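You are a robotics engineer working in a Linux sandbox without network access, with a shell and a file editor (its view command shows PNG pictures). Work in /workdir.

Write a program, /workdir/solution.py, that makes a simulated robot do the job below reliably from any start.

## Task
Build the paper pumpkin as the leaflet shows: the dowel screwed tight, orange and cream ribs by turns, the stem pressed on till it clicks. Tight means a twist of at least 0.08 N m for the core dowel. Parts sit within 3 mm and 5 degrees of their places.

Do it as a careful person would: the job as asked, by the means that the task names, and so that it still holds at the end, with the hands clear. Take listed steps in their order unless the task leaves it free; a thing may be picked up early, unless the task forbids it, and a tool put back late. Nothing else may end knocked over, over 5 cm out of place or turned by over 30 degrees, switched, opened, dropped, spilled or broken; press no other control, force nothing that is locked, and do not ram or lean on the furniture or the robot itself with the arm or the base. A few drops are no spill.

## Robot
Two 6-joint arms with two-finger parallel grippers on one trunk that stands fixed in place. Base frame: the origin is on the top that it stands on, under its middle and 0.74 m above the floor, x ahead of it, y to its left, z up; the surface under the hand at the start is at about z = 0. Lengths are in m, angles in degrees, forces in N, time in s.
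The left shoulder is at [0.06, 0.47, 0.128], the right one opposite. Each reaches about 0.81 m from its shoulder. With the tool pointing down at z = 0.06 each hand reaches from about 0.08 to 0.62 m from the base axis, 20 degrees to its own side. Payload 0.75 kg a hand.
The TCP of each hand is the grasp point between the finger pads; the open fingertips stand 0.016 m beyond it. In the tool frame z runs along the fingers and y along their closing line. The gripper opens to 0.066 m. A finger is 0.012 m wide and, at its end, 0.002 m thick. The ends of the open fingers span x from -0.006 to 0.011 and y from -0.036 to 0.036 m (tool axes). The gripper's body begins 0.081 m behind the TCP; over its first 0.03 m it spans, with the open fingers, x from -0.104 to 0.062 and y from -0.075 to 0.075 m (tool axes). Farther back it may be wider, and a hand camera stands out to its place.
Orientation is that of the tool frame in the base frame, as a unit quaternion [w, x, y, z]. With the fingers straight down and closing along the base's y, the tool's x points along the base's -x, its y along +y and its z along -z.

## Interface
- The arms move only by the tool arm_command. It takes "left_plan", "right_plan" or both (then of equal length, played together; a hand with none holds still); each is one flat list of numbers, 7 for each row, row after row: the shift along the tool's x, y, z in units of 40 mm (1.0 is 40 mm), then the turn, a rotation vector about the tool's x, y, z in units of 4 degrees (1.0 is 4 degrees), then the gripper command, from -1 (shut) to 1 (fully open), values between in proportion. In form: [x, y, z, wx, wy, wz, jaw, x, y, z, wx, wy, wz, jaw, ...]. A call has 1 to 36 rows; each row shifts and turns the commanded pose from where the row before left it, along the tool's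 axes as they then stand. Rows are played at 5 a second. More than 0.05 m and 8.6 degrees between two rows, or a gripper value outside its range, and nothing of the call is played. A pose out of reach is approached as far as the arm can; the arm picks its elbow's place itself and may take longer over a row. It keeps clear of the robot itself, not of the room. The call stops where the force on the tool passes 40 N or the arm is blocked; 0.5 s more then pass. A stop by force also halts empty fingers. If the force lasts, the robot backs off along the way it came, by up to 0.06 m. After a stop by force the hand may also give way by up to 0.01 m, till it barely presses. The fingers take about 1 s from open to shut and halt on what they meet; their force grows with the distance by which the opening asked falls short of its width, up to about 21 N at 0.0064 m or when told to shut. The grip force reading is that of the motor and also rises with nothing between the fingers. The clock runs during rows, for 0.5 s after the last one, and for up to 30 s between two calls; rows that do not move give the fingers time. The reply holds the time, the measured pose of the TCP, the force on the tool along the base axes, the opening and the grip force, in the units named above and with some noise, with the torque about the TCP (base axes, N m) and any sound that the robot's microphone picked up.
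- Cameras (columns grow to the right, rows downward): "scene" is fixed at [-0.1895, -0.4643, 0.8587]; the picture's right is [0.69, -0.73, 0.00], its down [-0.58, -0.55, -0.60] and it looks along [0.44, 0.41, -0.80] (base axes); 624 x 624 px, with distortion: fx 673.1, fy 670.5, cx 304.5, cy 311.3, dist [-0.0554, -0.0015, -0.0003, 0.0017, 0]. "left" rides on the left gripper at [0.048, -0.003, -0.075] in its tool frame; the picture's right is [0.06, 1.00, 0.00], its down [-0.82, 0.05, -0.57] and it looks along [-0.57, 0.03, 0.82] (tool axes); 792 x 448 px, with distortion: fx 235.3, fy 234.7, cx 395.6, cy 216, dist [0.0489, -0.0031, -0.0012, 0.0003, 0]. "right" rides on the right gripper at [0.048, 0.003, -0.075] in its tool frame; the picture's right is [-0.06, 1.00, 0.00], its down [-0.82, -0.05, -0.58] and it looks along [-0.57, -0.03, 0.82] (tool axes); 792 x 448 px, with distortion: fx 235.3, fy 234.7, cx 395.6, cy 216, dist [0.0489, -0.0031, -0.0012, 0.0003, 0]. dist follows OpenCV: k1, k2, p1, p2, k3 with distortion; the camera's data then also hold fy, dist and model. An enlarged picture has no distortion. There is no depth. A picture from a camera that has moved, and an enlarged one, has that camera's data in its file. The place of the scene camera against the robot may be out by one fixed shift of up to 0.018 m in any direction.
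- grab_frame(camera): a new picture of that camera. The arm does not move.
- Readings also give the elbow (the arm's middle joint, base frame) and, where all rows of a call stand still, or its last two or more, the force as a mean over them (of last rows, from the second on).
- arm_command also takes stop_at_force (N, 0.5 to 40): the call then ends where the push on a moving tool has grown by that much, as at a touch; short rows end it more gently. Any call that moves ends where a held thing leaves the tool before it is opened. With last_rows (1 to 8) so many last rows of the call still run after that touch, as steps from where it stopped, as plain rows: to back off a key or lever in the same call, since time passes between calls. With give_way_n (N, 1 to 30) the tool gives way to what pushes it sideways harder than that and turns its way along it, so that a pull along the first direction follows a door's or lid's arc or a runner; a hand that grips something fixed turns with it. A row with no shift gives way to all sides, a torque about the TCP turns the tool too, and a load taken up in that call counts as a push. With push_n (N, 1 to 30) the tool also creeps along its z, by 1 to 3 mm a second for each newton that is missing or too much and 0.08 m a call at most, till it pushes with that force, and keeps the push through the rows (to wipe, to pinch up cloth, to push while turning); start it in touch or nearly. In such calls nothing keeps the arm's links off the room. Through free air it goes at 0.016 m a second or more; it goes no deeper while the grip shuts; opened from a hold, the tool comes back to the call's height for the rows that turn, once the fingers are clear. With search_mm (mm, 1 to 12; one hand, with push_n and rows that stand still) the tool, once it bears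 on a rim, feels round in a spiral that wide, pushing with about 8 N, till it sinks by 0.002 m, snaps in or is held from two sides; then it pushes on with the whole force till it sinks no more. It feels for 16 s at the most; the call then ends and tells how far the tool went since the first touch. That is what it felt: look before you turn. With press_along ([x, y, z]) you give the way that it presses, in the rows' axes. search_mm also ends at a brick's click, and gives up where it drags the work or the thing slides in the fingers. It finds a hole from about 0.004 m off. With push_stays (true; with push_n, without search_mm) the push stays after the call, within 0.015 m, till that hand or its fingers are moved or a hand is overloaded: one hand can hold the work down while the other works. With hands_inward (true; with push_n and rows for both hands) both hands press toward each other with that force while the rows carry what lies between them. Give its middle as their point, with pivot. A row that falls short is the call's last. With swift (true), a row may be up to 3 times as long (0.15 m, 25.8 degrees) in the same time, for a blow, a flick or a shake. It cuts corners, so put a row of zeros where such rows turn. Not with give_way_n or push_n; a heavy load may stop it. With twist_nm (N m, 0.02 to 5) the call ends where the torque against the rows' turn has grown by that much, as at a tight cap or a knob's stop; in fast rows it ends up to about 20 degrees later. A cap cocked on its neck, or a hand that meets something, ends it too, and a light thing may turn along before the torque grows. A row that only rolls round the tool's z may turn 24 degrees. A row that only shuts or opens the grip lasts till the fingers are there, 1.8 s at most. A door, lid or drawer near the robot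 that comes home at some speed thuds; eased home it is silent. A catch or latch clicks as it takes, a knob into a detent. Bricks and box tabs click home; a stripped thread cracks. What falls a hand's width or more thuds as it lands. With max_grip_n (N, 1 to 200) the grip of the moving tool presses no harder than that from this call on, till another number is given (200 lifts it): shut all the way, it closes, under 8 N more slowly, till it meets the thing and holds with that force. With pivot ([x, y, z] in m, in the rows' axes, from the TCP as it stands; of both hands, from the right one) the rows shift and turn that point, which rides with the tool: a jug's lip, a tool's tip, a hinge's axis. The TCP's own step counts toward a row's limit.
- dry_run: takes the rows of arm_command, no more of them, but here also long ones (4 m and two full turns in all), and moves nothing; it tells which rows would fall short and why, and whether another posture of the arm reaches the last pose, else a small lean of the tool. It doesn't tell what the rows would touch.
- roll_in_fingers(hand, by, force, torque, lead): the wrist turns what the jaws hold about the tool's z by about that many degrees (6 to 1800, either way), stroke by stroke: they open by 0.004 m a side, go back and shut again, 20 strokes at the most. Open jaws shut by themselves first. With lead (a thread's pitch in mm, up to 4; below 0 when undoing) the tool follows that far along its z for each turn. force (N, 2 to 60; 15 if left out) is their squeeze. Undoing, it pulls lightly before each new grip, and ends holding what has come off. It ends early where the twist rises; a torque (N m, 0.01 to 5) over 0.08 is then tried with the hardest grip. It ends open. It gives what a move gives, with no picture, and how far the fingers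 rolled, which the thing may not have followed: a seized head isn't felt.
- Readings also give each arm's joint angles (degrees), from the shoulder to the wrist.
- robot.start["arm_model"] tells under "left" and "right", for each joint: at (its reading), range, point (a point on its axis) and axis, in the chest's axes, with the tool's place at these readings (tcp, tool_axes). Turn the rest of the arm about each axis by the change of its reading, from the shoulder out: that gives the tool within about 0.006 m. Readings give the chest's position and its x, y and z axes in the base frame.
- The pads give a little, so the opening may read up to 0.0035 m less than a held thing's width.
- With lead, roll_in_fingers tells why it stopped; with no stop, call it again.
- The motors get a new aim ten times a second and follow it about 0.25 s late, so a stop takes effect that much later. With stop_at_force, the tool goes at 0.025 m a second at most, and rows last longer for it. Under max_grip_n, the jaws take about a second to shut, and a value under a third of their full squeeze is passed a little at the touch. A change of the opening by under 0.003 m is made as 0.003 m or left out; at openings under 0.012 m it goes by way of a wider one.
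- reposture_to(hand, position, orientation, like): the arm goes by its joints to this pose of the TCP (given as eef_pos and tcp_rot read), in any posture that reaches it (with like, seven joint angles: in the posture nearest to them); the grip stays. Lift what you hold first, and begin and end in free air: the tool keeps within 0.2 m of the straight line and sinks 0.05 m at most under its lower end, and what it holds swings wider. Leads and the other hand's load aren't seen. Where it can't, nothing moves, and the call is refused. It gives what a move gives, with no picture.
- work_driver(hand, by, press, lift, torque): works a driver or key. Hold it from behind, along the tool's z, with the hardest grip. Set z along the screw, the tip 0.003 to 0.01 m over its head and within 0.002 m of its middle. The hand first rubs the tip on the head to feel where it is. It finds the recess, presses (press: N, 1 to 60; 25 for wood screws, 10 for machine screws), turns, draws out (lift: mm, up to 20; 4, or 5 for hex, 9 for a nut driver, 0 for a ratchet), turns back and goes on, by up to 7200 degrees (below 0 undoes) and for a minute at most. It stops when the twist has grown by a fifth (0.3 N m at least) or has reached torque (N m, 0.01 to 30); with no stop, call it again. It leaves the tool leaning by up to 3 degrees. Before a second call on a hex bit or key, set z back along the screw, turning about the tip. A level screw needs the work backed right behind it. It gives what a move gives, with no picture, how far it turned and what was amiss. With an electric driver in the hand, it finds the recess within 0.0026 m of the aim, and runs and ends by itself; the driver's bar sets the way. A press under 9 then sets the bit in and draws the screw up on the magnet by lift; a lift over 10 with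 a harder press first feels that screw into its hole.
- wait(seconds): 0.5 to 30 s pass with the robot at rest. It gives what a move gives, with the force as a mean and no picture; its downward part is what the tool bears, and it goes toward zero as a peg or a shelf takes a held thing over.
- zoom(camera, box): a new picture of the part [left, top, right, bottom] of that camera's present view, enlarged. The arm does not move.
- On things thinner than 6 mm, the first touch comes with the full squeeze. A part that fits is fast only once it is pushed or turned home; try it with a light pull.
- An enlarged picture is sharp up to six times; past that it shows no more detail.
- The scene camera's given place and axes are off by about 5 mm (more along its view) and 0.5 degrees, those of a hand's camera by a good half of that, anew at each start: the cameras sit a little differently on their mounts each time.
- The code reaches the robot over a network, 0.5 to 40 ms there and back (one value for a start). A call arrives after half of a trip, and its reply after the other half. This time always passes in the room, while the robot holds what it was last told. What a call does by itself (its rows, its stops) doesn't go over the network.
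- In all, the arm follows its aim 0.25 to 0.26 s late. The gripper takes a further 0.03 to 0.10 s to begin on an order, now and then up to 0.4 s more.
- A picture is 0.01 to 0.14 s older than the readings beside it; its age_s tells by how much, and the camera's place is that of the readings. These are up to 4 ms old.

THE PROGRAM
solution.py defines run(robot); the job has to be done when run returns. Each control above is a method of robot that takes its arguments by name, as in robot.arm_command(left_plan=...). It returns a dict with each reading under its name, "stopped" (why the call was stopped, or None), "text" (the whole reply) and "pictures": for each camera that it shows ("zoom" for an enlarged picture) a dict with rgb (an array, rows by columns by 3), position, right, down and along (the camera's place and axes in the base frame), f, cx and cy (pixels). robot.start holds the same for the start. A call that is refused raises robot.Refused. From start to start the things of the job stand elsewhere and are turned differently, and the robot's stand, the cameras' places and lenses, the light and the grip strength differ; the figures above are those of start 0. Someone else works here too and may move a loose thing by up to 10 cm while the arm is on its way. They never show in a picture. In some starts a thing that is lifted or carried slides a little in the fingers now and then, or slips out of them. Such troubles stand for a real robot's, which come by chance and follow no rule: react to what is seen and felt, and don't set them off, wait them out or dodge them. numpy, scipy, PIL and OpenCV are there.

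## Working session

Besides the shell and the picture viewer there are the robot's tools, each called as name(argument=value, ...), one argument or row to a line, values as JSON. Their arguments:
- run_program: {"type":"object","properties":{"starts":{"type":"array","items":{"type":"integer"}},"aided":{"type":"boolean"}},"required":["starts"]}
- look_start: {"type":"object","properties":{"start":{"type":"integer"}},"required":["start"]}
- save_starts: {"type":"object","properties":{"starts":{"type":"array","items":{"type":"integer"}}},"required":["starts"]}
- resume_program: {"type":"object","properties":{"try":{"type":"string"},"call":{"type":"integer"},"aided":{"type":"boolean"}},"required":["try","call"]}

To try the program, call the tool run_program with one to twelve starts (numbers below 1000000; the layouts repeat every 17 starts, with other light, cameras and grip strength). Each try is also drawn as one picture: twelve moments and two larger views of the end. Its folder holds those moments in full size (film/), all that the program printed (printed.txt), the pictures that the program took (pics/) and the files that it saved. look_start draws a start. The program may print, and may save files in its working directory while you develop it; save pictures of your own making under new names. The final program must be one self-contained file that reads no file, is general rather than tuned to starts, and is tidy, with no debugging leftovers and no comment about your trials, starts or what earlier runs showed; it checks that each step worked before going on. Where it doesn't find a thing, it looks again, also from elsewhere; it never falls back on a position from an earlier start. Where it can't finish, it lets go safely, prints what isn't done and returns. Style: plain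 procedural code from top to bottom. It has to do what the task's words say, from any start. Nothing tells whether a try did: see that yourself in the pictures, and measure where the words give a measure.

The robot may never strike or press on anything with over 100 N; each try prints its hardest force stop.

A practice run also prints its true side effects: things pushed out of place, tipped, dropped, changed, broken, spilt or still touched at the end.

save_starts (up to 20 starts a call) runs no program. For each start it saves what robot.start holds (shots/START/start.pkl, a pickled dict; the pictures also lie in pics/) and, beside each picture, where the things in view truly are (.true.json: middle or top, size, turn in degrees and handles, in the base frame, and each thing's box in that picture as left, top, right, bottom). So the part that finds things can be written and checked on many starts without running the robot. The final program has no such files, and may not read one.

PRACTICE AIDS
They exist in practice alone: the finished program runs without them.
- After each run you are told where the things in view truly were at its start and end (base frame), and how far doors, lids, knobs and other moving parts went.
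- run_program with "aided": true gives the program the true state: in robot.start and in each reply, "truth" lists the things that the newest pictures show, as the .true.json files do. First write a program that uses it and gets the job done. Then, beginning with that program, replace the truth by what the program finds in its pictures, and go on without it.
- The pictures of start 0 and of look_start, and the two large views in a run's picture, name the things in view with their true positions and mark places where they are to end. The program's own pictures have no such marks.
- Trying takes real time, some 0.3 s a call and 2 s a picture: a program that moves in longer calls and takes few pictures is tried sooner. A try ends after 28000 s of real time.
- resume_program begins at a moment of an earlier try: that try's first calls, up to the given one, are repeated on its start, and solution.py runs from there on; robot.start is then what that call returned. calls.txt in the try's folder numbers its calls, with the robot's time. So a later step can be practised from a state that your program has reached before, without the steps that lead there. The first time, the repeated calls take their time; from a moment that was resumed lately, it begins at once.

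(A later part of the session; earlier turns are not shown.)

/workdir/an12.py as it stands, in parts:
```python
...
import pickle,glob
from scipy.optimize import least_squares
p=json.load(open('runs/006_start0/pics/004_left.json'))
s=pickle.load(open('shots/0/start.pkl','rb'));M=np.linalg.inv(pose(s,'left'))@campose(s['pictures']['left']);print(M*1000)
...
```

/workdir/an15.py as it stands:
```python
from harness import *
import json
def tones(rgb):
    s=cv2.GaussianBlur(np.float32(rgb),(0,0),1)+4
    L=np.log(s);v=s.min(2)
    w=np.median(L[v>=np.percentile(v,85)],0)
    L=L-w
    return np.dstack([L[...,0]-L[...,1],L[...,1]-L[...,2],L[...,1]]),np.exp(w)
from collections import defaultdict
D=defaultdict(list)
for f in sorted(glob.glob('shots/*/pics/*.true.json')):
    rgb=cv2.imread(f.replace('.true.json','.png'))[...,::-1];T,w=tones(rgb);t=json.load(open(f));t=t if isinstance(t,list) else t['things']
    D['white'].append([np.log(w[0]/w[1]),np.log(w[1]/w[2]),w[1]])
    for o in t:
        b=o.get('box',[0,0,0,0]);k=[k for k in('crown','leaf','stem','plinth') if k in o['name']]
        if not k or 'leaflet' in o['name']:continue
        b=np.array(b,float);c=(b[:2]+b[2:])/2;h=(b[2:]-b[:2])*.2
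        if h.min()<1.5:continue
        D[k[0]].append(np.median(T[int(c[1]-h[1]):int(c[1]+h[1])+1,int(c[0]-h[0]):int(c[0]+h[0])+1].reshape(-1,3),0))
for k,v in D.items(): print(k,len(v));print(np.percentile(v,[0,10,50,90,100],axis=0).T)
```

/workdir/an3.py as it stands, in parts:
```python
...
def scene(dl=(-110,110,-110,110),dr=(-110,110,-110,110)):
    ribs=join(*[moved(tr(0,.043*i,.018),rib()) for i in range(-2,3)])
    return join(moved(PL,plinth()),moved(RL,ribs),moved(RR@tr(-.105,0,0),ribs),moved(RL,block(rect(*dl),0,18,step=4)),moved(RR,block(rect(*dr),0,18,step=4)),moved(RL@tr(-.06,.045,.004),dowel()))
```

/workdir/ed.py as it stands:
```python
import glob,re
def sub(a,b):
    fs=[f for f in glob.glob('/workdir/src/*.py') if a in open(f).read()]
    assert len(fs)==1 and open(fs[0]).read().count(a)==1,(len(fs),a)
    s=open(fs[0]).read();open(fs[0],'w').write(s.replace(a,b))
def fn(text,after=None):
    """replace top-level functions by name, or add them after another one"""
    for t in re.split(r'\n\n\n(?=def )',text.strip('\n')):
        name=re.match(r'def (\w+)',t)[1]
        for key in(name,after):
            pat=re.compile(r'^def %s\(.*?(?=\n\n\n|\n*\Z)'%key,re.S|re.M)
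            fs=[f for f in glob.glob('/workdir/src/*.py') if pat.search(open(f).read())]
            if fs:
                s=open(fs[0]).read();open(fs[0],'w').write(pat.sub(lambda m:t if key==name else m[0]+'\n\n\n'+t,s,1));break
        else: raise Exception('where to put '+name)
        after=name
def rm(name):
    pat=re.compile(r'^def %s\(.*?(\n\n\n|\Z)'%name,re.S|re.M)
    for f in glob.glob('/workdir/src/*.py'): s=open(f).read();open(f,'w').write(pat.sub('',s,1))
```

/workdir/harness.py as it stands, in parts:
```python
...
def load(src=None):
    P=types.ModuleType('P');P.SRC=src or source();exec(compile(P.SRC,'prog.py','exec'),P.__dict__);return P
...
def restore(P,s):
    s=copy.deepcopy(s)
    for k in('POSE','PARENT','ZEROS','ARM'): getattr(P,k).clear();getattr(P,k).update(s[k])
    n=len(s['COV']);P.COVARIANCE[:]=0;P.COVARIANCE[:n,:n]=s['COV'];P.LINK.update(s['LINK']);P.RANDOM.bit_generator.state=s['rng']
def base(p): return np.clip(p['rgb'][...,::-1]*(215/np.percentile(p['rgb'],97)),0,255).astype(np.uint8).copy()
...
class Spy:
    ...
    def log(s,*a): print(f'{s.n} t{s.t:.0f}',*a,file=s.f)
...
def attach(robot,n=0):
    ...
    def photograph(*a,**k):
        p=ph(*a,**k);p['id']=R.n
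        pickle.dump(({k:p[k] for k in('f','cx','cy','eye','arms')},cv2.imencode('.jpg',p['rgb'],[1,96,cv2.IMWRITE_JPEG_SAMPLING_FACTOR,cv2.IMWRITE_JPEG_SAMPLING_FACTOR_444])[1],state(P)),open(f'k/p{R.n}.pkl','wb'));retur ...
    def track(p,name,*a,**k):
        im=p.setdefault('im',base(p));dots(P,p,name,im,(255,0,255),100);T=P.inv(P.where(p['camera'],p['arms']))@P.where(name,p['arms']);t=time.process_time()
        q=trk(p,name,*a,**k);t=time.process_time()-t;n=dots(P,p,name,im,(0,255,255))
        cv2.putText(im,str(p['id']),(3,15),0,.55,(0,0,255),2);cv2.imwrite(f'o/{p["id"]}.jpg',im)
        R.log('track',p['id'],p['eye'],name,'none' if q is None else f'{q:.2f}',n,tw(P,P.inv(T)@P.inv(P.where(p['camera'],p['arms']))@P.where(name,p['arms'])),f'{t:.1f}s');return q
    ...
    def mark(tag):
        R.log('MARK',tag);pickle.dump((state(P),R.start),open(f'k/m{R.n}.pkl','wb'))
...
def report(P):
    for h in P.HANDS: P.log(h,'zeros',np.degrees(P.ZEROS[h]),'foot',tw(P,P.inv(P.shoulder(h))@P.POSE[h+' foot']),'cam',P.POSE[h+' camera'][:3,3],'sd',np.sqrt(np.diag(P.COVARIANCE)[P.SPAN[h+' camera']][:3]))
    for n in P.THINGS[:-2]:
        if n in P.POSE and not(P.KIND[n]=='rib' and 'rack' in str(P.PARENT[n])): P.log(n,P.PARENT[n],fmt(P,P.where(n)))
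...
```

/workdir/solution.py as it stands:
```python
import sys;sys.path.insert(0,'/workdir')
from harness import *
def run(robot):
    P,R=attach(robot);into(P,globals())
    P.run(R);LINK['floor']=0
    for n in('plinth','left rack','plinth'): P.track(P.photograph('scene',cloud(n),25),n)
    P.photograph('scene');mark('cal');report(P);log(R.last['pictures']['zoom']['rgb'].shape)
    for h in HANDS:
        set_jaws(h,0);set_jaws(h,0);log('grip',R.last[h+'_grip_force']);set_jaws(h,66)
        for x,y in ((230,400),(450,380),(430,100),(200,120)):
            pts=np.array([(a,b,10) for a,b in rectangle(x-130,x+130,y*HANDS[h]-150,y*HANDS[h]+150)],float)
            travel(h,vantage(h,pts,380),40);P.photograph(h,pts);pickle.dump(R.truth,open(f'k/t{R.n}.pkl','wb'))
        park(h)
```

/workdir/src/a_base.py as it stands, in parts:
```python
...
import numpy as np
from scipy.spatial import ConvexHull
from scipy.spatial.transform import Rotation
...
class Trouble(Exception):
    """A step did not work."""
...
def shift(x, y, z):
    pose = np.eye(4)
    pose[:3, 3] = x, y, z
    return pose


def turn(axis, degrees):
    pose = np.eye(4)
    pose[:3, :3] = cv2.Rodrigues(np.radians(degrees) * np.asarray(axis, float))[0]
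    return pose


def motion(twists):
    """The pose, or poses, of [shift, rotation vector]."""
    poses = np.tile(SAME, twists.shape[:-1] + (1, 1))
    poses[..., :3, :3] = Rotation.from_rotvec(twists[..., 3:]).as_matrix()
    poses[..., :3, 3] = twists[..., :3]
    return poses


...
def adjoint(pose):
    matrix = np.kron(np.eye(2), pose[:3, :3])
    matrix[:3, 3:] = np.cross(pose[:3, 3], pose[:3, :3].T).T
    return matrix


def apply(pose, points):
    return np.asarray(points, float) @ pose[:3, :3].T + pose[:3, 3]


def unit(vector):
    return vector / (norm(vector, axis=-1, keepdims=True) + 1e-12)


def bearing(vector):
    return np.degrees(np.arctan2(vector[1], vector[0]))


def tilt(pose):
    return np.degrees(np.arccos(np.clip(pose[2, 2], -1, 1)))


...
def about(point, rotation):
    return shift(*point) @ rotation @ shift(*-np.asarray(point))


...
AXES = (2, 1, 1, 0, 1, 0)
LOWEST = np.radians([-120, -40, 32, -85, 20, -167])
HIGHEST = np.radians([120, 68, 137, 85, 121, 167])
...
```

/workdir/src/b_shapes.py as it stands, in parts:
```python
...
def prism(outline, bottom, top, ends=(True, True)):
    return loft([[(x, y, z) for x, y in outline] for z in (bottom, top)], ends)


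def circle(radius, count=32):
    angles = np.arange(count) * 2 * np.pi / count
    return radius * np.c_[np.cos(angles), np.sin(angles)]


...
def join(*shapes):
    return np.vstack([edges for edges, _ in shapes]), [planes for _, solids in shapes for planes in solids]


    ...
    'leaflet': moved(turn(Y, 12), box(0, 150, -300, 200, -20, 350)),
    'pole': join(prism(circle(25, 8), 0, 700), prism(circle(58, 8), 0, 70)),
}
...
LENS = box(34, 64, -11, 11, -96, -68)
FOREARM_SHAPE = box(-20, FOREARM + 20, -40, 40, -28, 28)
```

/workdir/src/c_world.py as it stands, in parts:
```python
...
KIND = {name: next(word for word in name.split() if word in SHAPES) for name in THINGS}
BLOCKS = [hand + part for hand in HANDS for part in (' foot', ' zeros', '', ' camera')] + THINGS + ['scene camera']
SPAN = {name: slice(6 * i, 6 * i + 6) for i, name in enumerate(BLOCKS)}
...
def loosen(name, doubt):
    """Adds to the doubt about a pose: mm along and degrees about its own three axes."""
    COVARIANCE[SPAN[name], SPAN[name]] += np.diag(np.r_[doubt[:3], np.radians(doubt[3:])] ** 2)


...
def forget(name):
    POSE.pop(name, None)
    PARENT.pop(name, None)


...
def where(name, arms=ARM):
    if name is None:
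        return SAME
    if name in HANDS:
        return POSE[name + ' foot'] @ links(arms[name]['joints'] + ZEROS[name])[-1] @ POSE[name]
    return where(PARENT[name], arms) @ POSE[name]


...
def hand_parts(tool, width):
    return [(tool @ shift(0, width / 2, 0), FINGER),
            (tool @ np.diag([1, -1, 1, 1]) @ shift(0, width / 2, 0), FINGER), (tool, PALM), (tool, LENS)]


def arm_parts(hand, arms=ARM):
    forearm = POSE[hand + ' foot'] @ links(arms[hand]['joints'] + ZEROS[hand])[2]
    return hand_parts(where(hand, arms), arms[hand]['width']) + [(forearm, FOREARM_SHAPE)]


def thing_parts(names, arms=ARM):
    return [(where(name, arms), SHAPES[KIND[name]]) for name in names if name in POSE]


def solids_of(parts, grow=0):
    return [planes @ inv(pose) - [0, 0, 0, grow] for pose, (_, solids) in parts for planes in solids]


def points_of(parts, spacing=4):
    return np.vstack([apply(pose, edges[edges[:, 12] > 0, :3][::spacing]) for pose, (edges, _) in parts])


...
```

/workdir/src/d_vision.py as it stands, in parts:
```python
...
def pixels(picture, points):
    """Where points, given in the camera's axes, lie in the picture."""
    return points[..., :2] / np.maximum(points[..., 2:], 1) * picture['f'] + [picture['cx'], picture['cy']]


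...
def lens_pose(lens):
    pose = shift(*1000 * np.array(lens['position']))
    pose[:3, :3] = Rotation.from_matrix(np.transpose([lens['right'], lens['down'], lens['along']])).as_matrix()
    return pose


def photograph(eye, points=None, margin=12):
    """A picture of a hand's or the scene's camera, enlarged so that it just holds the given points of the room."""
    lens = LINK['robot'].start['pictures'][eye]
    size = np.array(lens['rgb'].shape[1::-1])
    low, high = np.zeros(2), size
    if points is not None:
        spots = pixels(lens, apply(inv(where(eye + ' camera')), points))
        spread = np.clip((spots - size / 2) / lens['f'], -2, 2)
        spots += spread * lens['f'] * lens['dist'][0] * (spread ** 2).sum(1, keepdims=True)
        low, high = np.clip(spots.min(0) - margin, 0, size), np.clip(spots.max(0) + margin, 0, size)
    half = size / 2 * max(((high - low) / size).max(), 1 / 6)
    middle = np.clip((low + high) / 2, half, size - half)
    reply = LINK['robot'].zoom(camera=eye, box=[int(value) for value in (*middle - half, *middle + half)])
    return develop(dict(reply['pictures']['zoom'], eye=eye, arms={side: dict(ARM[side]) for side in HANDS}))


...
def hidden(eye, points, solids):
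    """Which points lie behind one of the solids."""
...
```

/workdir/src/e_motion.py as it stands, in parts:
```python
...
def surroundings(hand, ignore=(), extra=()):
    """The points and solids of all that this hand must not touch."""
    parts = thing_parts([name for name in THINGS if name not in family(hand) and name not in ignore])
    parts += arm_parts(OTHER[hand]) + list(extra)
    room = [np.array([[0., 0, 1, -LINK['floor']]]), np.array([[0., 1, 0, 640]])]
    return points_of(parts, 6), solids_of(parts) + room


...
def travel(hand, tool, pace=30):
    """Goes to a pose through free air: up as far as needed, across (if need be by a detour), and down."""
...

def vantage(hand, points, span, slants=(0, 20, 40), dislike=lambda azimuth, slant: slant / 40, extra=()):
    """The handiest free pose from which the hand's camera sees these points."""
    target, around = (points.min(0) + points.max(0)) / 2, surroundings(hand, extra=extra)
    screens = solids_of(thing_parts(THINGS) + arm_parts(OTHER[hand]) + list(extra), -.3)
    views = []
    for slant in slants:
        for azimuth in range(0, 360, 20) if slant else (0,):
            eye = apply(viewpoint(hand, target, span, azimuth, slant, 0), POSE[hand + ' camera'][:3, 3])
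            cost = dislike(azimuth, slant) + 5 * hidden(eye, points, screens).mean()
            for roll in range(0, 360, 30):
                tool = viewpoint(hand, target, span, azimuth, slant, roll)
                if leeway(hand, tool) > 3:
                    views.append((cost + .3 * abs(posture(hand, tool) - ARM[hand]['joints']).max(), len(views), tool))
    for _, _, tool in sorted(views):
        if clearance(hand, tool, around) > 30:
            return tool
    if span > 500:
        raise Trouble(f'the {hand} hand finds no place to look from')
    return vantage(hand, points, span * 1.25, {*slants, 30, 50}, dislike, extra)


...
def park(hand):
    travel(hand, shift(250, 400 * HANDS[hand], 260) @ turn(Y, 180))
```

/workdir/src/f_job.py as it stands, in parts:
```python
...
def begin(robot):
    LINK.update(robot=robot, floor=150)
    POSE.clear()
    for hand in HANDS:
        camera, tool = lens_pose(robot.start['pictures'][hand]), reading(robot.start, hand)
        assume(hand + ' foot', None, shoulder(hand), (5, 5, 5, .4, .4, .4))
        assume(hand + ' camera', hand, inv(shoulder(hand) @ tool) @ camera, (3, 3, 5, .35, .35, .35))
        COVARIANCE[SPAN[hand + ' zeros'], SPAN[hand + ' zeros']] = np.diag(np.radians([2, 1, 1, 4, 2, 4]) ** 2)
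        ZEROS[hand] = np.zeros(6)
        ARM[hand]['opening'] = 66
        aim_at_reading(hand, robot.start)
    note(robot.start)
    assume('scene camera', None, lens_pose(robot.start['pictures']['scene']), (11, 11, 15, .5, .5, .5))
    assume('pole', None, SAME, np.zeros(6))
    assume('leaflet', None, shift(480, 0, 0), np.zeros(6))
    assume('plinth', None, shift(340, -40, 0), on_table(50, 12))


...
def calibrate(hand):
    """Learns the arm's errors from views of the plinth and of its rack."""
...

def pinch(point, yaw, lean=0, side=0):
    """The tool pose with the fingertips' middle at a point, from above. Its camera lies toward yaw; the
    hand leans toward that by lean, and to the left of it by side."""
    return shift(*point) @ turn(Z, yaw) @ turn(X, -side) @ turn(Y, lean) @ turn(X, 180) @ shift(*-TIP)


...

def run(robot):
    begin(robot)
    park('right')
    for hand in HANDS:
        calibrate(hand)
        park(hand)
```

View /workdir/v/a.png

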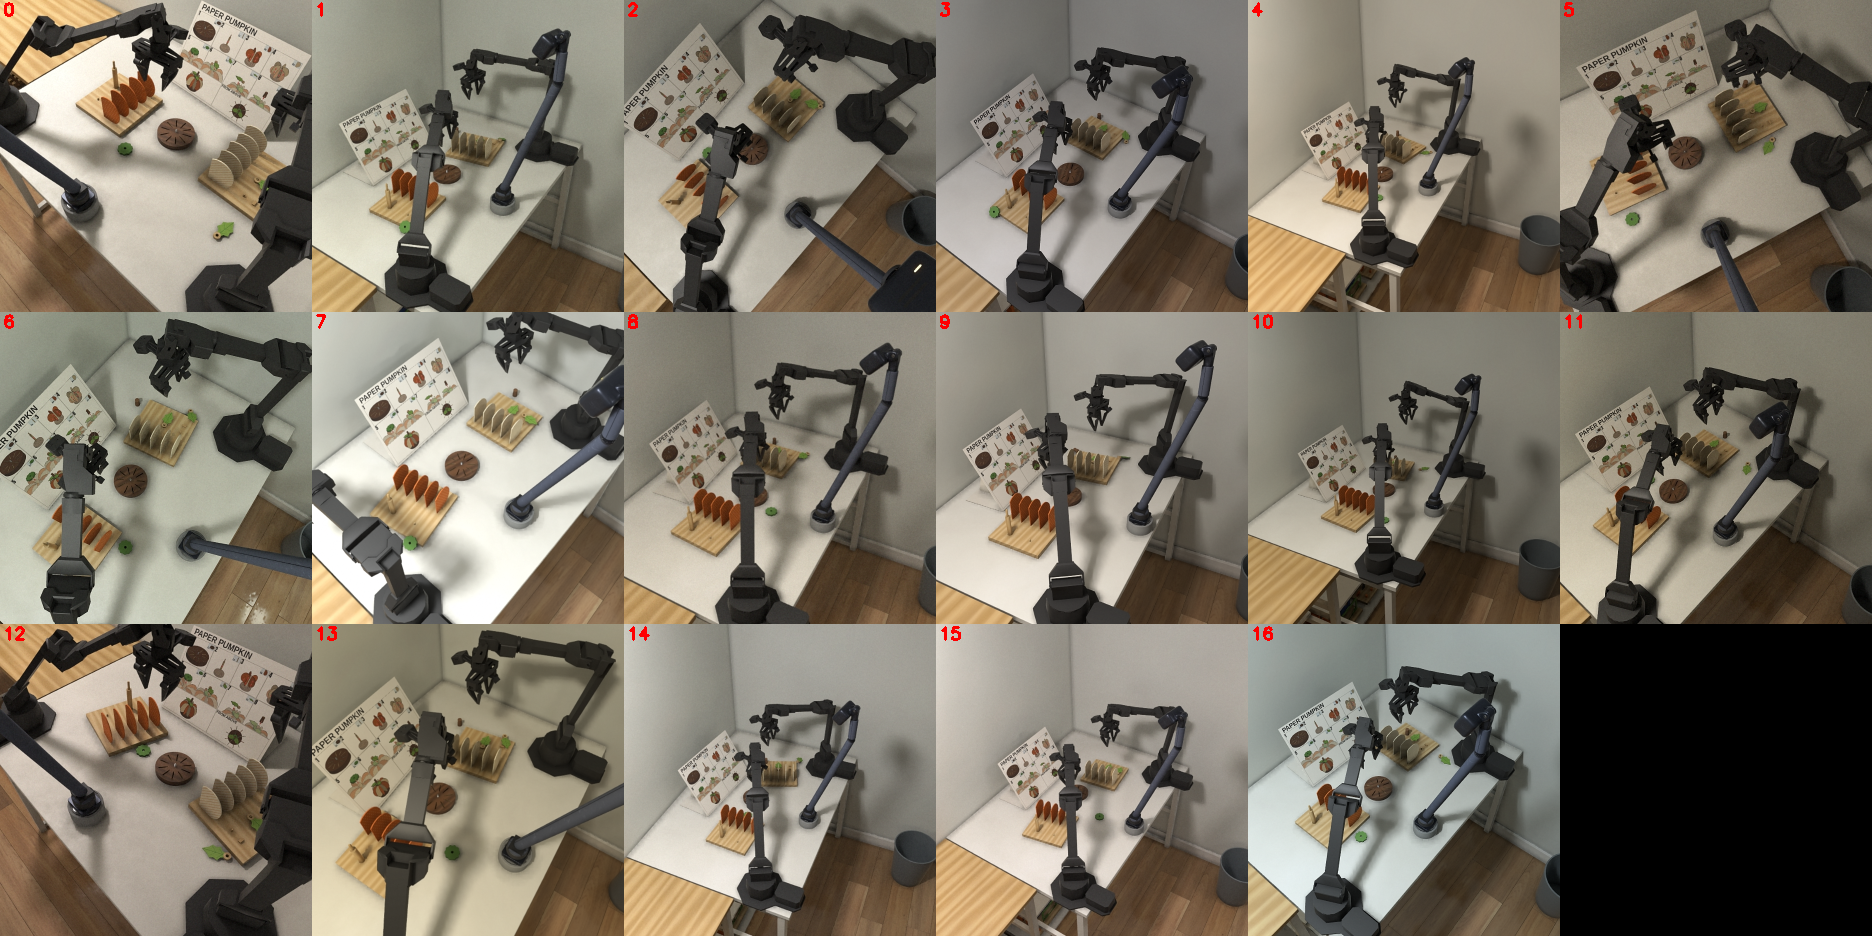

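```bash
cd /workdir && sed -i "s/if h.min()<1.5:continue/if h.min()<1.2 or (c-h).min()<0 or (c+h>rgb.shape[1::-1]).any():continue/; s/\[0,10,50,90,100\]/[5,25,50,75,95]/" an15.py && python3 an15.py; cat > an16.py <<'E'
from harness import *
exec(open('an15.py').read().split('from collections')[0])
ims=[]
for run,ids in(('033_start12',(62,70)),('033_start3',(66,74)),('033_start7',(68,74)),('033_start9',(80,88))):
  for n in ids:
    rgb=cv2.imdecode(pickle.load(open(f'runs/{run}/k/p{n}.pkl','rb'))[1],1);T,w=tones(rgb)
    im=np.full((300,600,3),255,np.uint8)
    g=np.hypot(*np.gradient(T[...,2]))<.02
    t=T[g][::3];c=rgb[g][::3][:,::-1]
    im[np.clip(260-t[:,1]*200,0,299).astype(int),np.clip(100+t[:,0]*150,0,299).astype(int)]=c
    im[np.clip(20-t[:,2]*100,0,299).astype(int),np.clip(400+t[:,0]*150,300,599).astype(int)]=c
    for x in(100,175,250,400,475,550):im[::4,x]=0
    for y in(260,160,60):im[y,:300:4]=0
    for y in(20,120,220):im[y,300::4]=0
    ims.append(im)
cv2.imwrite('v/a.png',np.vstack([np.hstack(ims[i:i+2]) for i in range(0,8,2)]))
E
python3 an16.py
```

```text
white 51
[[ -0.02   0.01   0.04   0.05   0.07]
 [  0.03   0.07   0.08   0.1    0.13]
 [165.3  182.3  200.52 214.93 226.03]]
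plinth 47
[[ 0.08  0.12  0.27  0.29  0.3 ]
 [ 0.01  0.04  0.2   0.24  0.27]
 [-1.35 -1.21 -1.1  -0.68 -0.44]]
leaf 61
[[-0.27 -0.27 -0.26 -0.25  0.03]
 [ 0.23  0.68  0.71  0.73  0.76]
 [-0.75 -0.57 -0.48 -0.38 -0.29]]
stem 35
[[ 0.21  0.26  0.27  0.28  0.29]
 [ 0.21  0.25  0.26  0.28  0.3 ]
 [-1.42 -1.21 -1.09 -1.02 -0.89]]
crown 27
[[-0.35 -0.34 -0.33 -0.32 -0.18]
 [ 0.48  0.55  0.56  0.57  0.63]
 [-1.03 -0.7  -0.5  -0.36 -0.3 ]]
```

View /workdir/v/a.png

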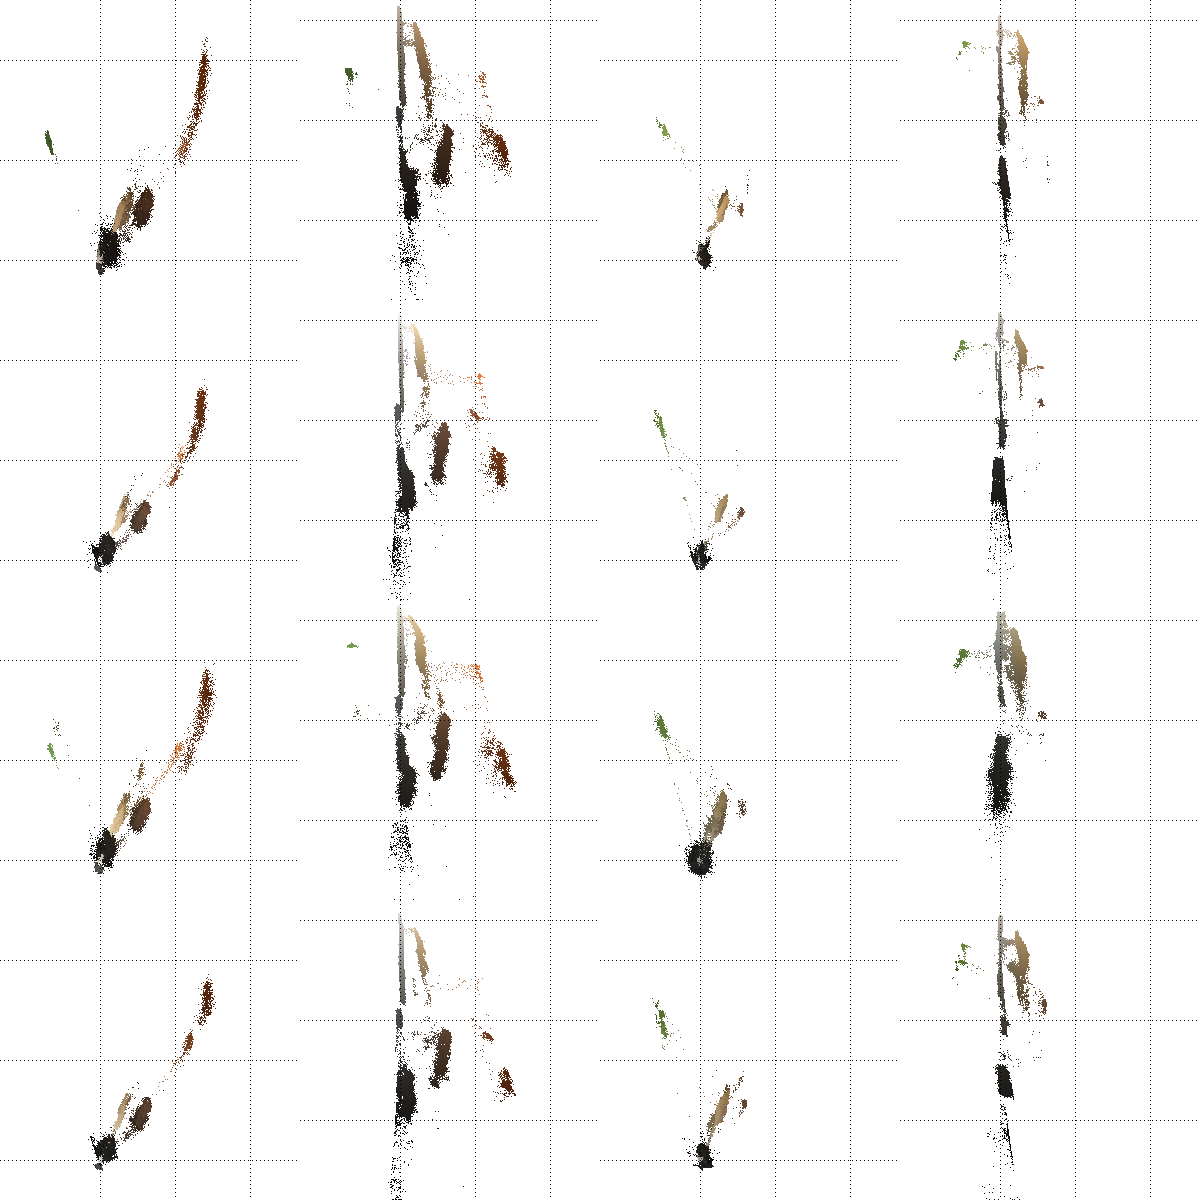

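```bash
cd /workdir && cp -r src src_old2 && python3 - <<'E'
from ed import *
import re
s=open('harness.py').read()
s=s.replace("n=len(s['COV']);P.COVARIANCE[:]=0;P.COVARIANCE[:n,:n]=s['COV']","n=min(len(s['COV']),len(P.COVARIANCE));P.COVARIANCE[:]=0;P.COVARIANCE[:n,:n]=s['COV'][:n,:n]")
open('harness.py','w').write(s)
sub("[-120, -40, 32,","[-120, -14, 32,")
sub(" + THINGS + ['scene camera']"," + THINGS")
sub("""    assume('scene camera', None, lens_pose(robot.start['pictures']['scene']), (11, 11, 15, .5, .5, .5))\n""","")
sub("A picture of a hand's or the scene's camera, enlarged","A picture of a hand's camera, enlarged")
fn('''def loosen(name, doubt, axes=SAME):
    """Adds to the doubt about a pose: mm along and degrees about three axes, given from the thing."""
    spread = adjoint(axes) * np.r_[doubt[:3], np.radians(doubt[3:])]
    COVARIANCE[SPAN[name], SPAN[name]] += spread @ spread.T


def assume(name, parent, pose, doubt, axes=SAME):
    PARENT[name], POSE[name] = parent, pose
    COVARIANCE[SPAN[name]] = COVARIANCE[:, SPAN[name]] = 0
    loosen(name, doubt, axes)


def develop(picture):
    """Adds the picture's slopes of brightness and colour, and what the fingers leave free of it."""
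    smooth = cv2.GaussianBlur(np.float32(picture['rgb']), (0, 0), .8)
    tones = cv2.transform(smooth, np.float32([[.33, .33, .33], [1, -1, 0], [.5, .5, -1]]))
    light = cv2.GaussianBlur(tones[..., 0], (0, 0), 5)[..., None] + 40
    picture['slopes'] = [cv2.Scharr(tones, -1, *way, scale=1 / 32) / light for way in ((1, 0), (0, 1))]
    picture['camera'] = camera = picture['eye'] + ' camera'
    free = np.zeros(light.shape[:2], np.float32)
    free[3:-3, 3:-3] = 1
    for pose, (edges, _) in hand_parts(inv(POSE[camera]), picture['arms'][picture['eye']]['width'])[:2]:
        for part in (edges[:, 2] > -40, edges[:, 2] < -39):
            cv2.fillConvexPoly(free, cv2.convexHull(np.int32(pixels(picture, apply(pose, edges[part, :3])))), 0)
    doubt = np.sqrt(COVARIANCE[SPAN[camera], SPAN[camera]][:2, :2].trace())
    picture['free'] = cv2.erode(free, np.ones((int(picture['f'] * (.6 + doubt) / 45) + 3,) * 2))
    return picture
''')
sub("""    'pole': join(""","""    'foot': prism(circle(112, 12), -128, -40),\n    'pole': join(""") if 0 else None
sub("FOREARM_SHAPE = box(-20, FOREARM + 20, -40, 40, -28, 28)","FOREARM_SHAPE = box(-20, FOREARM + 20, -40, 40, -28, 28)\nFOOT = join(prism(circle(112, 12), -128, -115), prism(circle(85, 12), -115, 30))")
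sub("    parts += arm_parts(OTHER[hand]) + list(extra)","    parts += arm_parts(OTHER[hand]) + [(POSE[hand + ' foot'], FOOT)] + list(extra)")
sub("np.array([[0., 1, 0, 640]])","np.array([[0., 1, 0, 610]])")
sub("screens = solids_of(thing_parts(THINGS) + arm_parts(OTHER[hand]) + list(extra), -.3)","screens = solids_of(thing_parts(THINGS) + arm_parts(OTHER[hand]) + list(screens), -.3)")
sub("dislike=lambda azimuth, slant: slant / 40, extra=()):","dislike=lambda azimuth, slant: slant / 40, extra=(), screens=()):")
sub("shift(250, 400 * HANDS[hand], 260) @ turn(Y, 180)","shift(350, 400 * HANDS[hand], 230) @ turn(Y, 180)")
s=open('src/f_job.py').read()
s=s[:s.index('def pinch(')]
open('src/f_job.py','w').write(s)
import os;os.rename('src/f_job.py','src/f_start.py')
open('src/g_find.py','w').write('''# ---------------------------------------------------------------- finding loose things
# A colour is a range of hue and of saturation. A look is its usual hue, the least and the most
# area that it shows, and the corners of its coloured part.

GREEN, BROWN = (98, 140, .33, 2), (28, 53, .22, .56)
LOOKS = {'crown': (GREEN, 121, 400, 2700), 'leaf': (GREEN, 110, 400, 2500),
         'stem': (BROWN, 43, 130, 1100), 'plinth': (BROWN, 41, 3000, 18000)}
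COMPASS = circle(1, 24)


def colours(picture):
    """Hue and saturation of each pixel, against the white of the table."""
    first = LINK['robot'].start['pictures'][picture['eye']]['rgb'].reshape(-1, 3)
    first = first[first.max(1) < 250]
    white = np.median(first[first.min(1) >= np.percentile(first.min(1), 85)], 0)
    tones = np.log((cv2.GaussianBlur(np.float32(picture['rgb']), (0, 0), 1.2) + 4) / (white + 4))
    warm, yellow = tones[..., 0] - tones[..., 1], tones[..., 1] - tones[..., 2]
    return bearing([warm, yellow]), np.hypot(warm, yellow)


def on_ground(picture, spots, height=12):
    """The points just above the table that lie at these spots of the picture."""
    camera = where(picture['camera'], picture['arms'])
    rays = np.c_[(spots - [picture['cx'], picture['cy']]) / picture['f'], np.ones(len(spots))] @ camera[:3, :3].T
    return camera[:3, 3] + rays * (height - camera[2, 3]) / np.minimum(rays[:, 2:], -.01)


def patches(picture, name):
    """The patches that may be this thing, likeliest first: each one's point in the room and its outline."""
    colour, usual, least, most = LOOKS[KIND[name]]
    hue, saturation = colours(picture)
    mask = np.uint8((hue > colour[0]) & (hue < colour[1]) & (saturation > colour[2]) & (saturation < colour[3]))
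    camera = where(picture['camera'], picture['arms'])
    alike = [other for other in THINGS if other != name and LOOKS.get(KIND[other], [None])[0] == colour]
    for pose, (edges, _) in thing_parts(alike, picture['arms']):
        points = apply(inv(camera) @ pose, edges[:, :3])
        if points[:, 2].min() > 10:
            cv2.fillConvexPoly(mask, cv2.convexHull(np.int32(pixels(picture, points))), 0)
    brush = cv2.getStructuringElement(cv2.MORPH_ELLIPSE, (2 * int(.5 * picture['f'] / camera[2, 3]) + 3,) * 2)
    mask = cv2.morphologyEx(cv2.medianBlur(mask, 3), cv2.MORPH_OPEN, brush) * np.uint8(picture['free'])
    found = []
    for contour in cv2.findContours(mask, cv2.RETR_EXTERNAL, cv2.CHAIN_APPROX_NONE)[0]:
        ground = on_ground(picture, contour[:, 0])
        point = (ground.min(0) + ground.max(0)) / 2
        area = cv2.contourArea(np.float32(ground[:, :2])) * unit(camera[:3, 3] - point)[2]
        if (least < area < most and 0 < point[0] < 700 and abs(point[1]) < 620
                and not hidden(camera[:3, 3], point[None], solids_of(thing_parts(['leaflet'])))[0]):
            inside = cv2.drawContours(0 * mask, [contour], 0, 1, -1) * mask > 0
            found.append((abs(np.median(hue[inside]) - usual), len(found), point, contour[:, 0]))
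    return [(point, outline) for miss, _, point, outline in sorted(found) if miss < 8]


def poses_from_outlines(name, point, pictures, outlines):
    """The poses at which a thing would fill these outlines best."""
    corners = (prism(BLADE, 5, 7) if KIND[name] == 'leaf' else SHAPES[KIND[name]])[0][:, :3]
    corners = corners[ConvexHull(corners).vertices]
    centred = shift(*-(corners.min(0) + corners.max(0)) / 2)
    views = [inv(where(picture['camera'], picture['arms'])) for picture in pictures]
    extents = [(outline @ COMPASS.T).max(0) for outline in outlines]

    def misses(change, guess):
        return np.concatenate([
            ((pixels(picture, apply(view @ guess @ motion(change) @ centred, corners)) @ COMPASS.T).max(0) - extent)
            * apply(view, point)[2] / picture['f'] for picture, view, extent in zip(pictures, views, extents)])

    fits = []
    for yaw in range(0, 360, 60):
        for lean in (0, 90 if KIND[name] == 'stem' else 30, 180):
            guess = shift(*point) @ turn(Z, yaw) @ turn(X, lean)
            fit = least_squares(misses, np.zeros(6), args=(guess,), loss='soft_l1', f_scale=.5,
                                x_scale=[1, 1, 1, .05, .05, .05], max_nfev=25, ftol=1e-3)
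            fits.append((fit.cost, len(fits), guess @ motion(fit.x) @ centred))
    poses = []
    for cost, _, pose in sorted(fits):
        telling = [0, 2] if KIND[name] == 'leaf' else [2]
        if KIND[name] == 'crown' and tilt(pose) > 90:
            pose = pose @ about([0, 0, RING / 2], turn(X, 180))
        if cost < 2 * min(fits)[0] + 3 and all(abs(pose - other)[:3, telling].max() > .2 for other in poses):
            poses.append(pose)
    return poses[:4]


def try_pose(name, pose, pictures):
    """The share of a thing's edges that the pictures show near this pose, and what would then be known."""
    before = dict(POSE), dict(ZEROS), COVARIANCE.copy()
    assume(name, None, pose, (1.5, 1.5, 1.5, 4, 4, {'crown': 10, 'stem': .01}.get(KIND[name], 3)))
    share = np.mean([track(picture, name, 0) or 0 for picture in pictures])
    after = dict(POSE), dict(ZEROS), COVARIANCE.copy()
    POSE.update(before[0])
    ZEROS.update(before[1])
    COVARIANCE[:] = before[2]
    return share, after[0][name]


def examine(hand, name, point):
    """Looks at a patch from three sides, and takes it for the thing if the shape fits."""
    pictures, outlines, sights = [], [], []

    def dislike(azimuth, slant):
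        sight = (turn(Z, azimuth) @ turn(Y, slant))[:3, 2]
        return sum(3 * np.exp(-(norm(sight - other) / .55) ** 2) for other in sights)

    for _ in range(3):
        travel(hand, vantage(hand, point + np.c_[circle(22, 8), np.full(8, 12)], 215, (20, 35), dislike), 40)
        picture = photograph(hand, point + 52 * np.vstack([np.c_[circle(1, 8), np.zeros(8)], Z]), 2)
        sights.append(unit(where(hand + ' camera')[:3, 3] - point))
        near = [(norm(middle - point), outline) for middle, outline in patches(picture, name)]
        gap, outline = min(near, key=lambda pair: pair[0], default=(99, None))
        if gap < 40:
            pictures.append(picture)
            outlines.append(outline)
    if len(pictures) > 1:
        share, pose = max((try_pose(name, pose, pictures) for pose in poses_from_outlines(name, point, pictures, outlines)),
                          key=lambda pair: pair[0])
        if share > .55:
            assume(name, None, pose, (.4, .4, .4, 1, 1, .01 if KIND[name] == 'stem' else 1))
            return True
    forget(name)
    return False


def nearest_hand(point):
    return 'left' if point[1] > 0 else 'right'


def find(names, places=()):
    """Searches the table for loose things, first at the given places."""
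    for name in names:
        forget(name)
    table = [(230, 60), (250, 330), (260, -380), (440, -390), (200, -150), (420, -90), (430, 350), (420, 100)]
    for attempt, (x, y) in enumerate([*places, *table, *table]):
        hand = nearest_hand((x, y))
        patch = np.c_[circle(170, 8) + (x, y), np.full(8, 25)]
        if where(OTHER[hand])[1, 3] * HANDS[hand] > -250:
            park(OTHER[hand])
        travel(hand, vantage(hand, patch, 370, (0, 20) if attempt < len(places) + len(table) else (35,)), 40)
        picture = photograph(hand, patch)
        for name in names:
            for point, _ in patches(picture, name)[:3]:
                if name not in POSE and point[1] * HANDS[hand] > -120:
                    examine(hand, name, point)
        if all(name in POSE for name in names):
            return
    raise Trouble('not to be found: ' + ', '.join(name for name in names if name not in POSE))


''')
open('src/z_run.py','w').write('''def run(robot):
    begin(robot)
    park('right')
    for hand in HANDS:
        calibrate(hand)
        park(hand)
    edge = points_of(thing_parts(['left rack', 'right rack']))[:, 0].max()
    assume('leaflet', None, shift(edge + 20, 0, 0), np.zeros(6))
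    LINK['floor'] = 0
    mark('cal')
    find(['crown', *LEAVES, 'stem'])
    mark('found')
''')
sub("from scipy.spatial import ConvexHull","from scipy.optimize import least_squares\nfrom scipy.spatial import ConvexHull")
E
cat > an17.py <<'E'
from harness import *
P=load()
for s in(3,7,9,12):
    run=f'033_start{s}';st=pickle.load(open(glob.glob(f'runs/{run}/k/m*.pkl')[0],'rb'))[1];P.LINK['robot']=types.SimpleNamespace(start=st)
    for f in sorted(glob.glob(f'runs/{run}/k/t*.pkl')):
        n=int(f.split('/t')[-1][:-4]);p=picture(P,run,n);t=time.time()
        print(s,n,{k:[a.round()[:2].astype(int).tolist() for a,_ in P.patches(p,k)] for k in('crown','leaf 1','stem')},round(time.time()-t,2))
    print([(o['name'][8:],o['centre']) for f in glob.glob(f'shots/{s}/pics/*scene.true.json') for o in __import__('json').load(open(f))['things'] if any(k in o['name'] for k in('crown','leaf','stem'))])
E
python3 an17.py
```

```text
3 60 {'crown': [], 'leaf 1': [], 'stem': [[113, 590]]} 0.25
3 62 {'crown': [[398, 325]], 'leaf 1': [], 'stem': []} 0.2
3 64 {'crown': [[384, 327]], 'leaf 1': [], 'stem': []} 0.23
3 66 {'crown': [], 'leaf 1': [], 'stem': [[277, 162], [308, 168], [240, 170]]} 0.2
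3 72 {'crown': [], 'leaf 1': [[209, -386], [329, -361]], 'stem': []} 0.21
3 74 {'crown': [], 'leaf 1': [[207, -391], [321, -362]], 'stem': [[398, -429]]} 0.21
3 76 {'crown': [], 'leaf 1': [[324, -363]], 'stem': []} 0.21
3 78 {'crown': [], 'leaf 1': [[209, -379]], 'stem': []} 0.2
[('crown', [0.402, 0.326, 0.018]), ('leaf', [0.205, -0.38, 0.014]), ('leaf', [0.323, -0.353, 0.022]), ('stem', [0.396, -0.428, 0.017])]
7 62 {'crown': [[178, 318]], 'leaf 1': [], 'stem': []} 0.22
7 64 {'crown': [[190, 322]], 'leaf 1': [], 'stem': []} 0.16
7 66 {'crown': [], 'leaf 1': [], 'stem': []} 0.16
7 68 {'crown': [[167, 318]], 'leaf 1': [], 'stem': [[196, 152], [280, 175], [245, 168], [315, 179], [187, 171]]} 0.16
7 74 {'crown': [], 'leaf 1': [[286, -368], [195, -369]], 'stem': [[344, -456]]} 0.15
7 76 {'crown': [], 'leaf 1': [[279, -368]], 'stem': [[341, -456]]} 0.15
7 78 {'crown': [], 'leaf 1': [], 'stem': [[469, 39]]} 0.16
7 80 {'crown': [], 'leaf 1': [[196, -377], [283, -378]], 'stem': []} 0.15
[('crown', [0.201, 0.319, 0.015]), ('leaf', [0.222, -0.368, 0.022]), ('leaf', [0.301, -0.359, 0.022]), ('stem', [0.359, -0.454, 0.017])]
9 74 {'crown': [], 'leaf 1': [], 'stem': []} 0.15
9 76 {'crown': [], 'leaf 1': [], 'stem': []} 0.15
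9 78 {'crown': [[456, 78]], 'leaf 1': [[456, 78]], 'stem': [[381, 160], [428, 156]]} 0.17
9 80 {'crown': [], 'leaf 1': [], 'stem': [[329, 190], [303, 185]]} 0.15
9 86 {'crown': [], 'leaf 1': [[254, -445], [369, -353]], 'stem': []} 0.15
9 88 {'crown': [], 'leaf 1': [[255, -442], [365, -355]], 'stem': [[502, -399]]} 0.14
9 90 {'crown': [[460, 60]], 'leaf 1': [], 'stem': []} 0.16
9 92 {'crown': [], 'leaf 1': [], 'stem': []} 0.15
[('crown', [0.449, 0.065, 0.004]), ('leaf', [0.244, -0.448, 0.011]), ('leaf', [0.356, -0.354, 0.022]), ('stem', [0.49, -0.407, 0.01])]
12 56 {'crown': [], 'leaf 1': [], 'stem': [[289, 166], [243, 172]]} 0.16
12 58 {'crown': [], 'leaf 1': [], 'stem': []} 0.15
12 60 {'crown': [], 'leaf 1': [], 'stem': []} 0.21
12 62 {'crown': [[272, 73]], 'leaf 1': [], 'stem': [[334, 160]]} 0.18
12 68 {'crown': [], 'leaf 1': [[314, -365], [173, -326]], 'stem': []} 0.22
12 70 {'crown': [], 'leaf 1': [[306, -366]], 'stem': [[380, -333]]} 0.21
12 72 {'crown': [], 'leaf 1': [[315, -362]], 'stem': []} 0.15
12 74 {'crown': [[271, 68]], 'leaf 1': [[173, -321]], 'stem': [[300, 133], [263, 126]]} 0.18
[('crown', [0.273, 0.066, 0.004]), ('leaf', [0.171, -0.334, 0.002]), ('leaf', [0.308, -0.361, 0.022]), ('stem', [0.383, -0.341, 0.035])]
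```

```bash
cd /workdir && cat runs/028_start0/solution.py | sed -n 3,60p; echo ------; cat runs/032_start0/solution.py | sed -n 3,40p; grep -v "track" runs/032_start0/log.txt | cut -c1-220 | head -24
```

```text
def run(robot):
    P,R=resume(robot,'018_start0',69);into(P,globals());adopt(P);np.set_printoptions(precision=1)
    assume('scene camera', None, lens_pose(R.start['pictures']['scene']), (11, 11, 15, .5, .5, .5))
    park('right')
    for n in('plinth','left rack','plinth'): P.track(P.photograph('scene',cloud(n),25),n)
    h='left';n='dowel';W=where(n);G=inv(W)@pinch(apply(W,[0,0,84]),200)@shift(TIP[0],0,0)
    reach_for(h,n,G,36,50);log('miss',tw(inv(where(n)@G)@where(h)));grip(h,n);log('width',ARM[h]['width']);T=where(h)
    glide(h,shift(0,0,40)@T,4,learn=0);loosen(n,(2,.3,3,1,3,0));look(h,n);log(tw(POSE[n]@G),truth(R,'dowel'))
    goal=lambda z,yaw:where('plinth')@shift(0,0,20+z)@turn(Z,yaw)@inv(POSE[n])
    yaw=min(range(0,360,10),key=lambda y:abs(np.degrees(posture(h,goal(0,y))[5])+150))
    travel(h,goal(32,yaw));loosen(n,(2,.3,3,1,3,0));look(h,'plinth',n);log(tw(POSE[n]@G));look('scene','plinth',n);log(tw(POSE[n]@G),yaw,np.degrees(ARM[h]['joints']));mark('dowel above')
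    err=lambda:(inv(where('plinth'))@where(n))[:3,3]-[0,0,20]
    for z in(23,18): glide(h,goal(z,yaw),5);log(err())
    for z in(12,8,4,0):
        glide(h,goal(z,yaw),3,learn=0);log(z,err(),ARM[h]['force'])
        if err()[2]>z+4:break
    z=err()[2];glide(h,goal(z,yaw),learn=0,push=5);log(err(),ARM[h]['force']);loosen(n,(1,.3,1,1,1,0));look('scene','plinth',n);log(err(),truth(R,'dowel'),truth(R,'plinth'));mark('dowel on')
    for i in range(1,11):
        r=glide(h,goal(z,yaw-30*i),learn=0,push=5);log(i,err(),ARM[h]['force'],r['left_ft_torque'])
    loosen(n,(1,.3,1,1,1,0));loosen('plinth',on_table(2,8));look('scene','plinth',n);log(err(),truth(R,'dowel'),truth(R,'plinth'));mark('turned')
    log([t for t in R.truth if 'dowel' in t['name']])
------
def run(robot):
    P,R=resume(robot,'029_start0',139);into(P,globals());np.set_printoptions(precision=2)
    h='left';n='dowel'
    def roll(deg,step,push=0,**k):
        q=ARM[h]['goal'];return drive(h,[q+np.radians([0,0,0,0,0,a]) for a in np.linspace(0,deg,int(abs(deg)/step+.01)+1)[1:]],push,0,**k)
    def see():
        loosen('plinth',on_table(2,8));look('scene','plinth',n);log(truth(R,'dowel'),truth(R,'plinth'),wrap(truth(R,'dowel')[0][1]-truth(R,'plinth')[0][1]))
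    def pose(a,x=0): return shift(*where('plinth')[:2,3],20+72+16)@turn(Z,a)@turn(X,180)@shift(-x,0,0)
    a0=min(range(0,360,5),key=lambda y:abs(np.degrees(posture(h,pose(y))[5])+100))
    set_jaws(h,30);assume(n,'plinth',shift(0,0,20),(.1,.1,1,.1,.1,0));roll(-140,8);glide(h,pose(a0));see()
    for t,deg in((.06,250),(.08,60),(.1,60),(.13,60),(.16,60),(.2,60),(.25,60),(.32,60)):
        q=posture(h,pose(a0,1.5));drive(h,paced([ARM[h]['goal'],q],8));settle(h,pose(a0,1.5),across=1);set_jaws(h,0,max_grip_n=200);drive(h,[q],8,0)
        try: roll(deg,3,8,twist_nm=t)
        except Trouble as e: pass
        log(t,R.last['left_ft_torque'],ARM[h]['force'],np.degrees(ARM[h]['joints'][5]-q[5]));set_jaws(h,30);see()
143 t242 [([235, -4, 87], -21.0, 0)] [([235, -4, 16], -75.0, 0)] 54.0
156 t271 TEXT arm_command stopped in row 26 (left hand): the torque grew by the amount asked; the commanded pose is now the measured one
156 t271 0.06 [0.04, 0.14, -0.14] [ 0.1 -2.6  2. ] 179.91027143545602
158 t272 [([235, -3, 86], 168.0, 0)] [([235, -3, 16], -76.0, 0)] -116.0
167 t285 TEXT arm_command stopped in row 4 (left hand): the torque grew by the amount asked; the commanded pose is now the measured one
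167 t285 0.08 [-0.06, 0.07, -0.1] [-0.1  0.8 -0.4] 1.5502939273897152
169 t286 [([235, -3, 86], 166.0, 0)] [([235, -3, 16], -74.0, 0)] -120.0
178 t295 TEXT arm_command stopped in row 4 (left hand): the torque grew by the amount asked; the commanded pose is now the measured one
178 t295 0.1 [0.0, 0.12, -0.14] [-0.2 -0.9 -0.1] 2.5206008592355387
180 t296 [([234, -1, 86], 164.0, 0)] [([234, -1, 16], -74.0, 0)] -122.0
186 t306 TEXT arm_command stopped in row 10 (left hand): the torque grew by the amount asked; the commanded pose is now the measured one
186 t306 0.13 [0.22, 0.16, -0.14] [ 1.2 -4.4  3.7] 24.83470406598601
188 t307 [([233, 0, 86], 163.0, 0)] [([233, 0, 16], -75.0, 0)] -122.0
194 t319 0.16 [-0.02, -0.06, 0.14] [-0.4 -0.5  6.8] 59.46395899412271
196 t320 [([231, 1, 86], 159.0, 0)] [([231, 1, 16], -76.0, 0)] -125.0
202 t334 0.2 [0.12, 0.06, 0.14] [ 1.1 -2.9  8.4] 59.15023699773601
204 t335 [([229, 3, 86], 155.0, 0)] [([229, 3, 16], -77.0, 0)] -128.0
208 t347 0.25 [-0.02, 0.05, 0.18] [-0.1 -2.   6.1] 59.057969121588506
210 t348 [([227, 6, 86], 152.0, 0)] [([227, 6, 16], -80.0, 0)] -128.0
222 t366 0.32 [0.19, 0.06, 0.07] [ 3.2 -8.  15.6] 59.571452431001745
224 t367 [([227, 6, 86], 152.0, 0)] [([227, 6, 16], -80.0, 0)] -128.0
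```

```bash
cd /workdir && python3 - <<'E'
from ed import *
sub("(28, 53, .22, .56)","(28, 53, .22, .52)")
sub("    alike = [other for other in THINGS if other != name and LOOKS.get(KIND[other], [None])[0] == colour]\n    for pose, (edges, _) in thing_parts(alike, picture['arms']):",
"    alike = {'crown', *LEAVES} if colour == GREEN else {'plinth', 'stem', *RIBS['left']}\n    for pose, (edges, _) in thing_parts(alike - {name}, picture['arms']):")
sub("0 < point[0] < 700 and abs(point[1]) < 620","0 < point[0] < 700 and -620 < point[1] < 560")
E
cat > solution.py <<'E'
import sys;sys.path.insert(0,'/workdir')
from harness import *
def run(robot):
    P,R=attach(robot)
    try: P.run(R)
    except Exception: R.log(traceback.format_exc())
    report(P)
E
```

```text
(no output)
```

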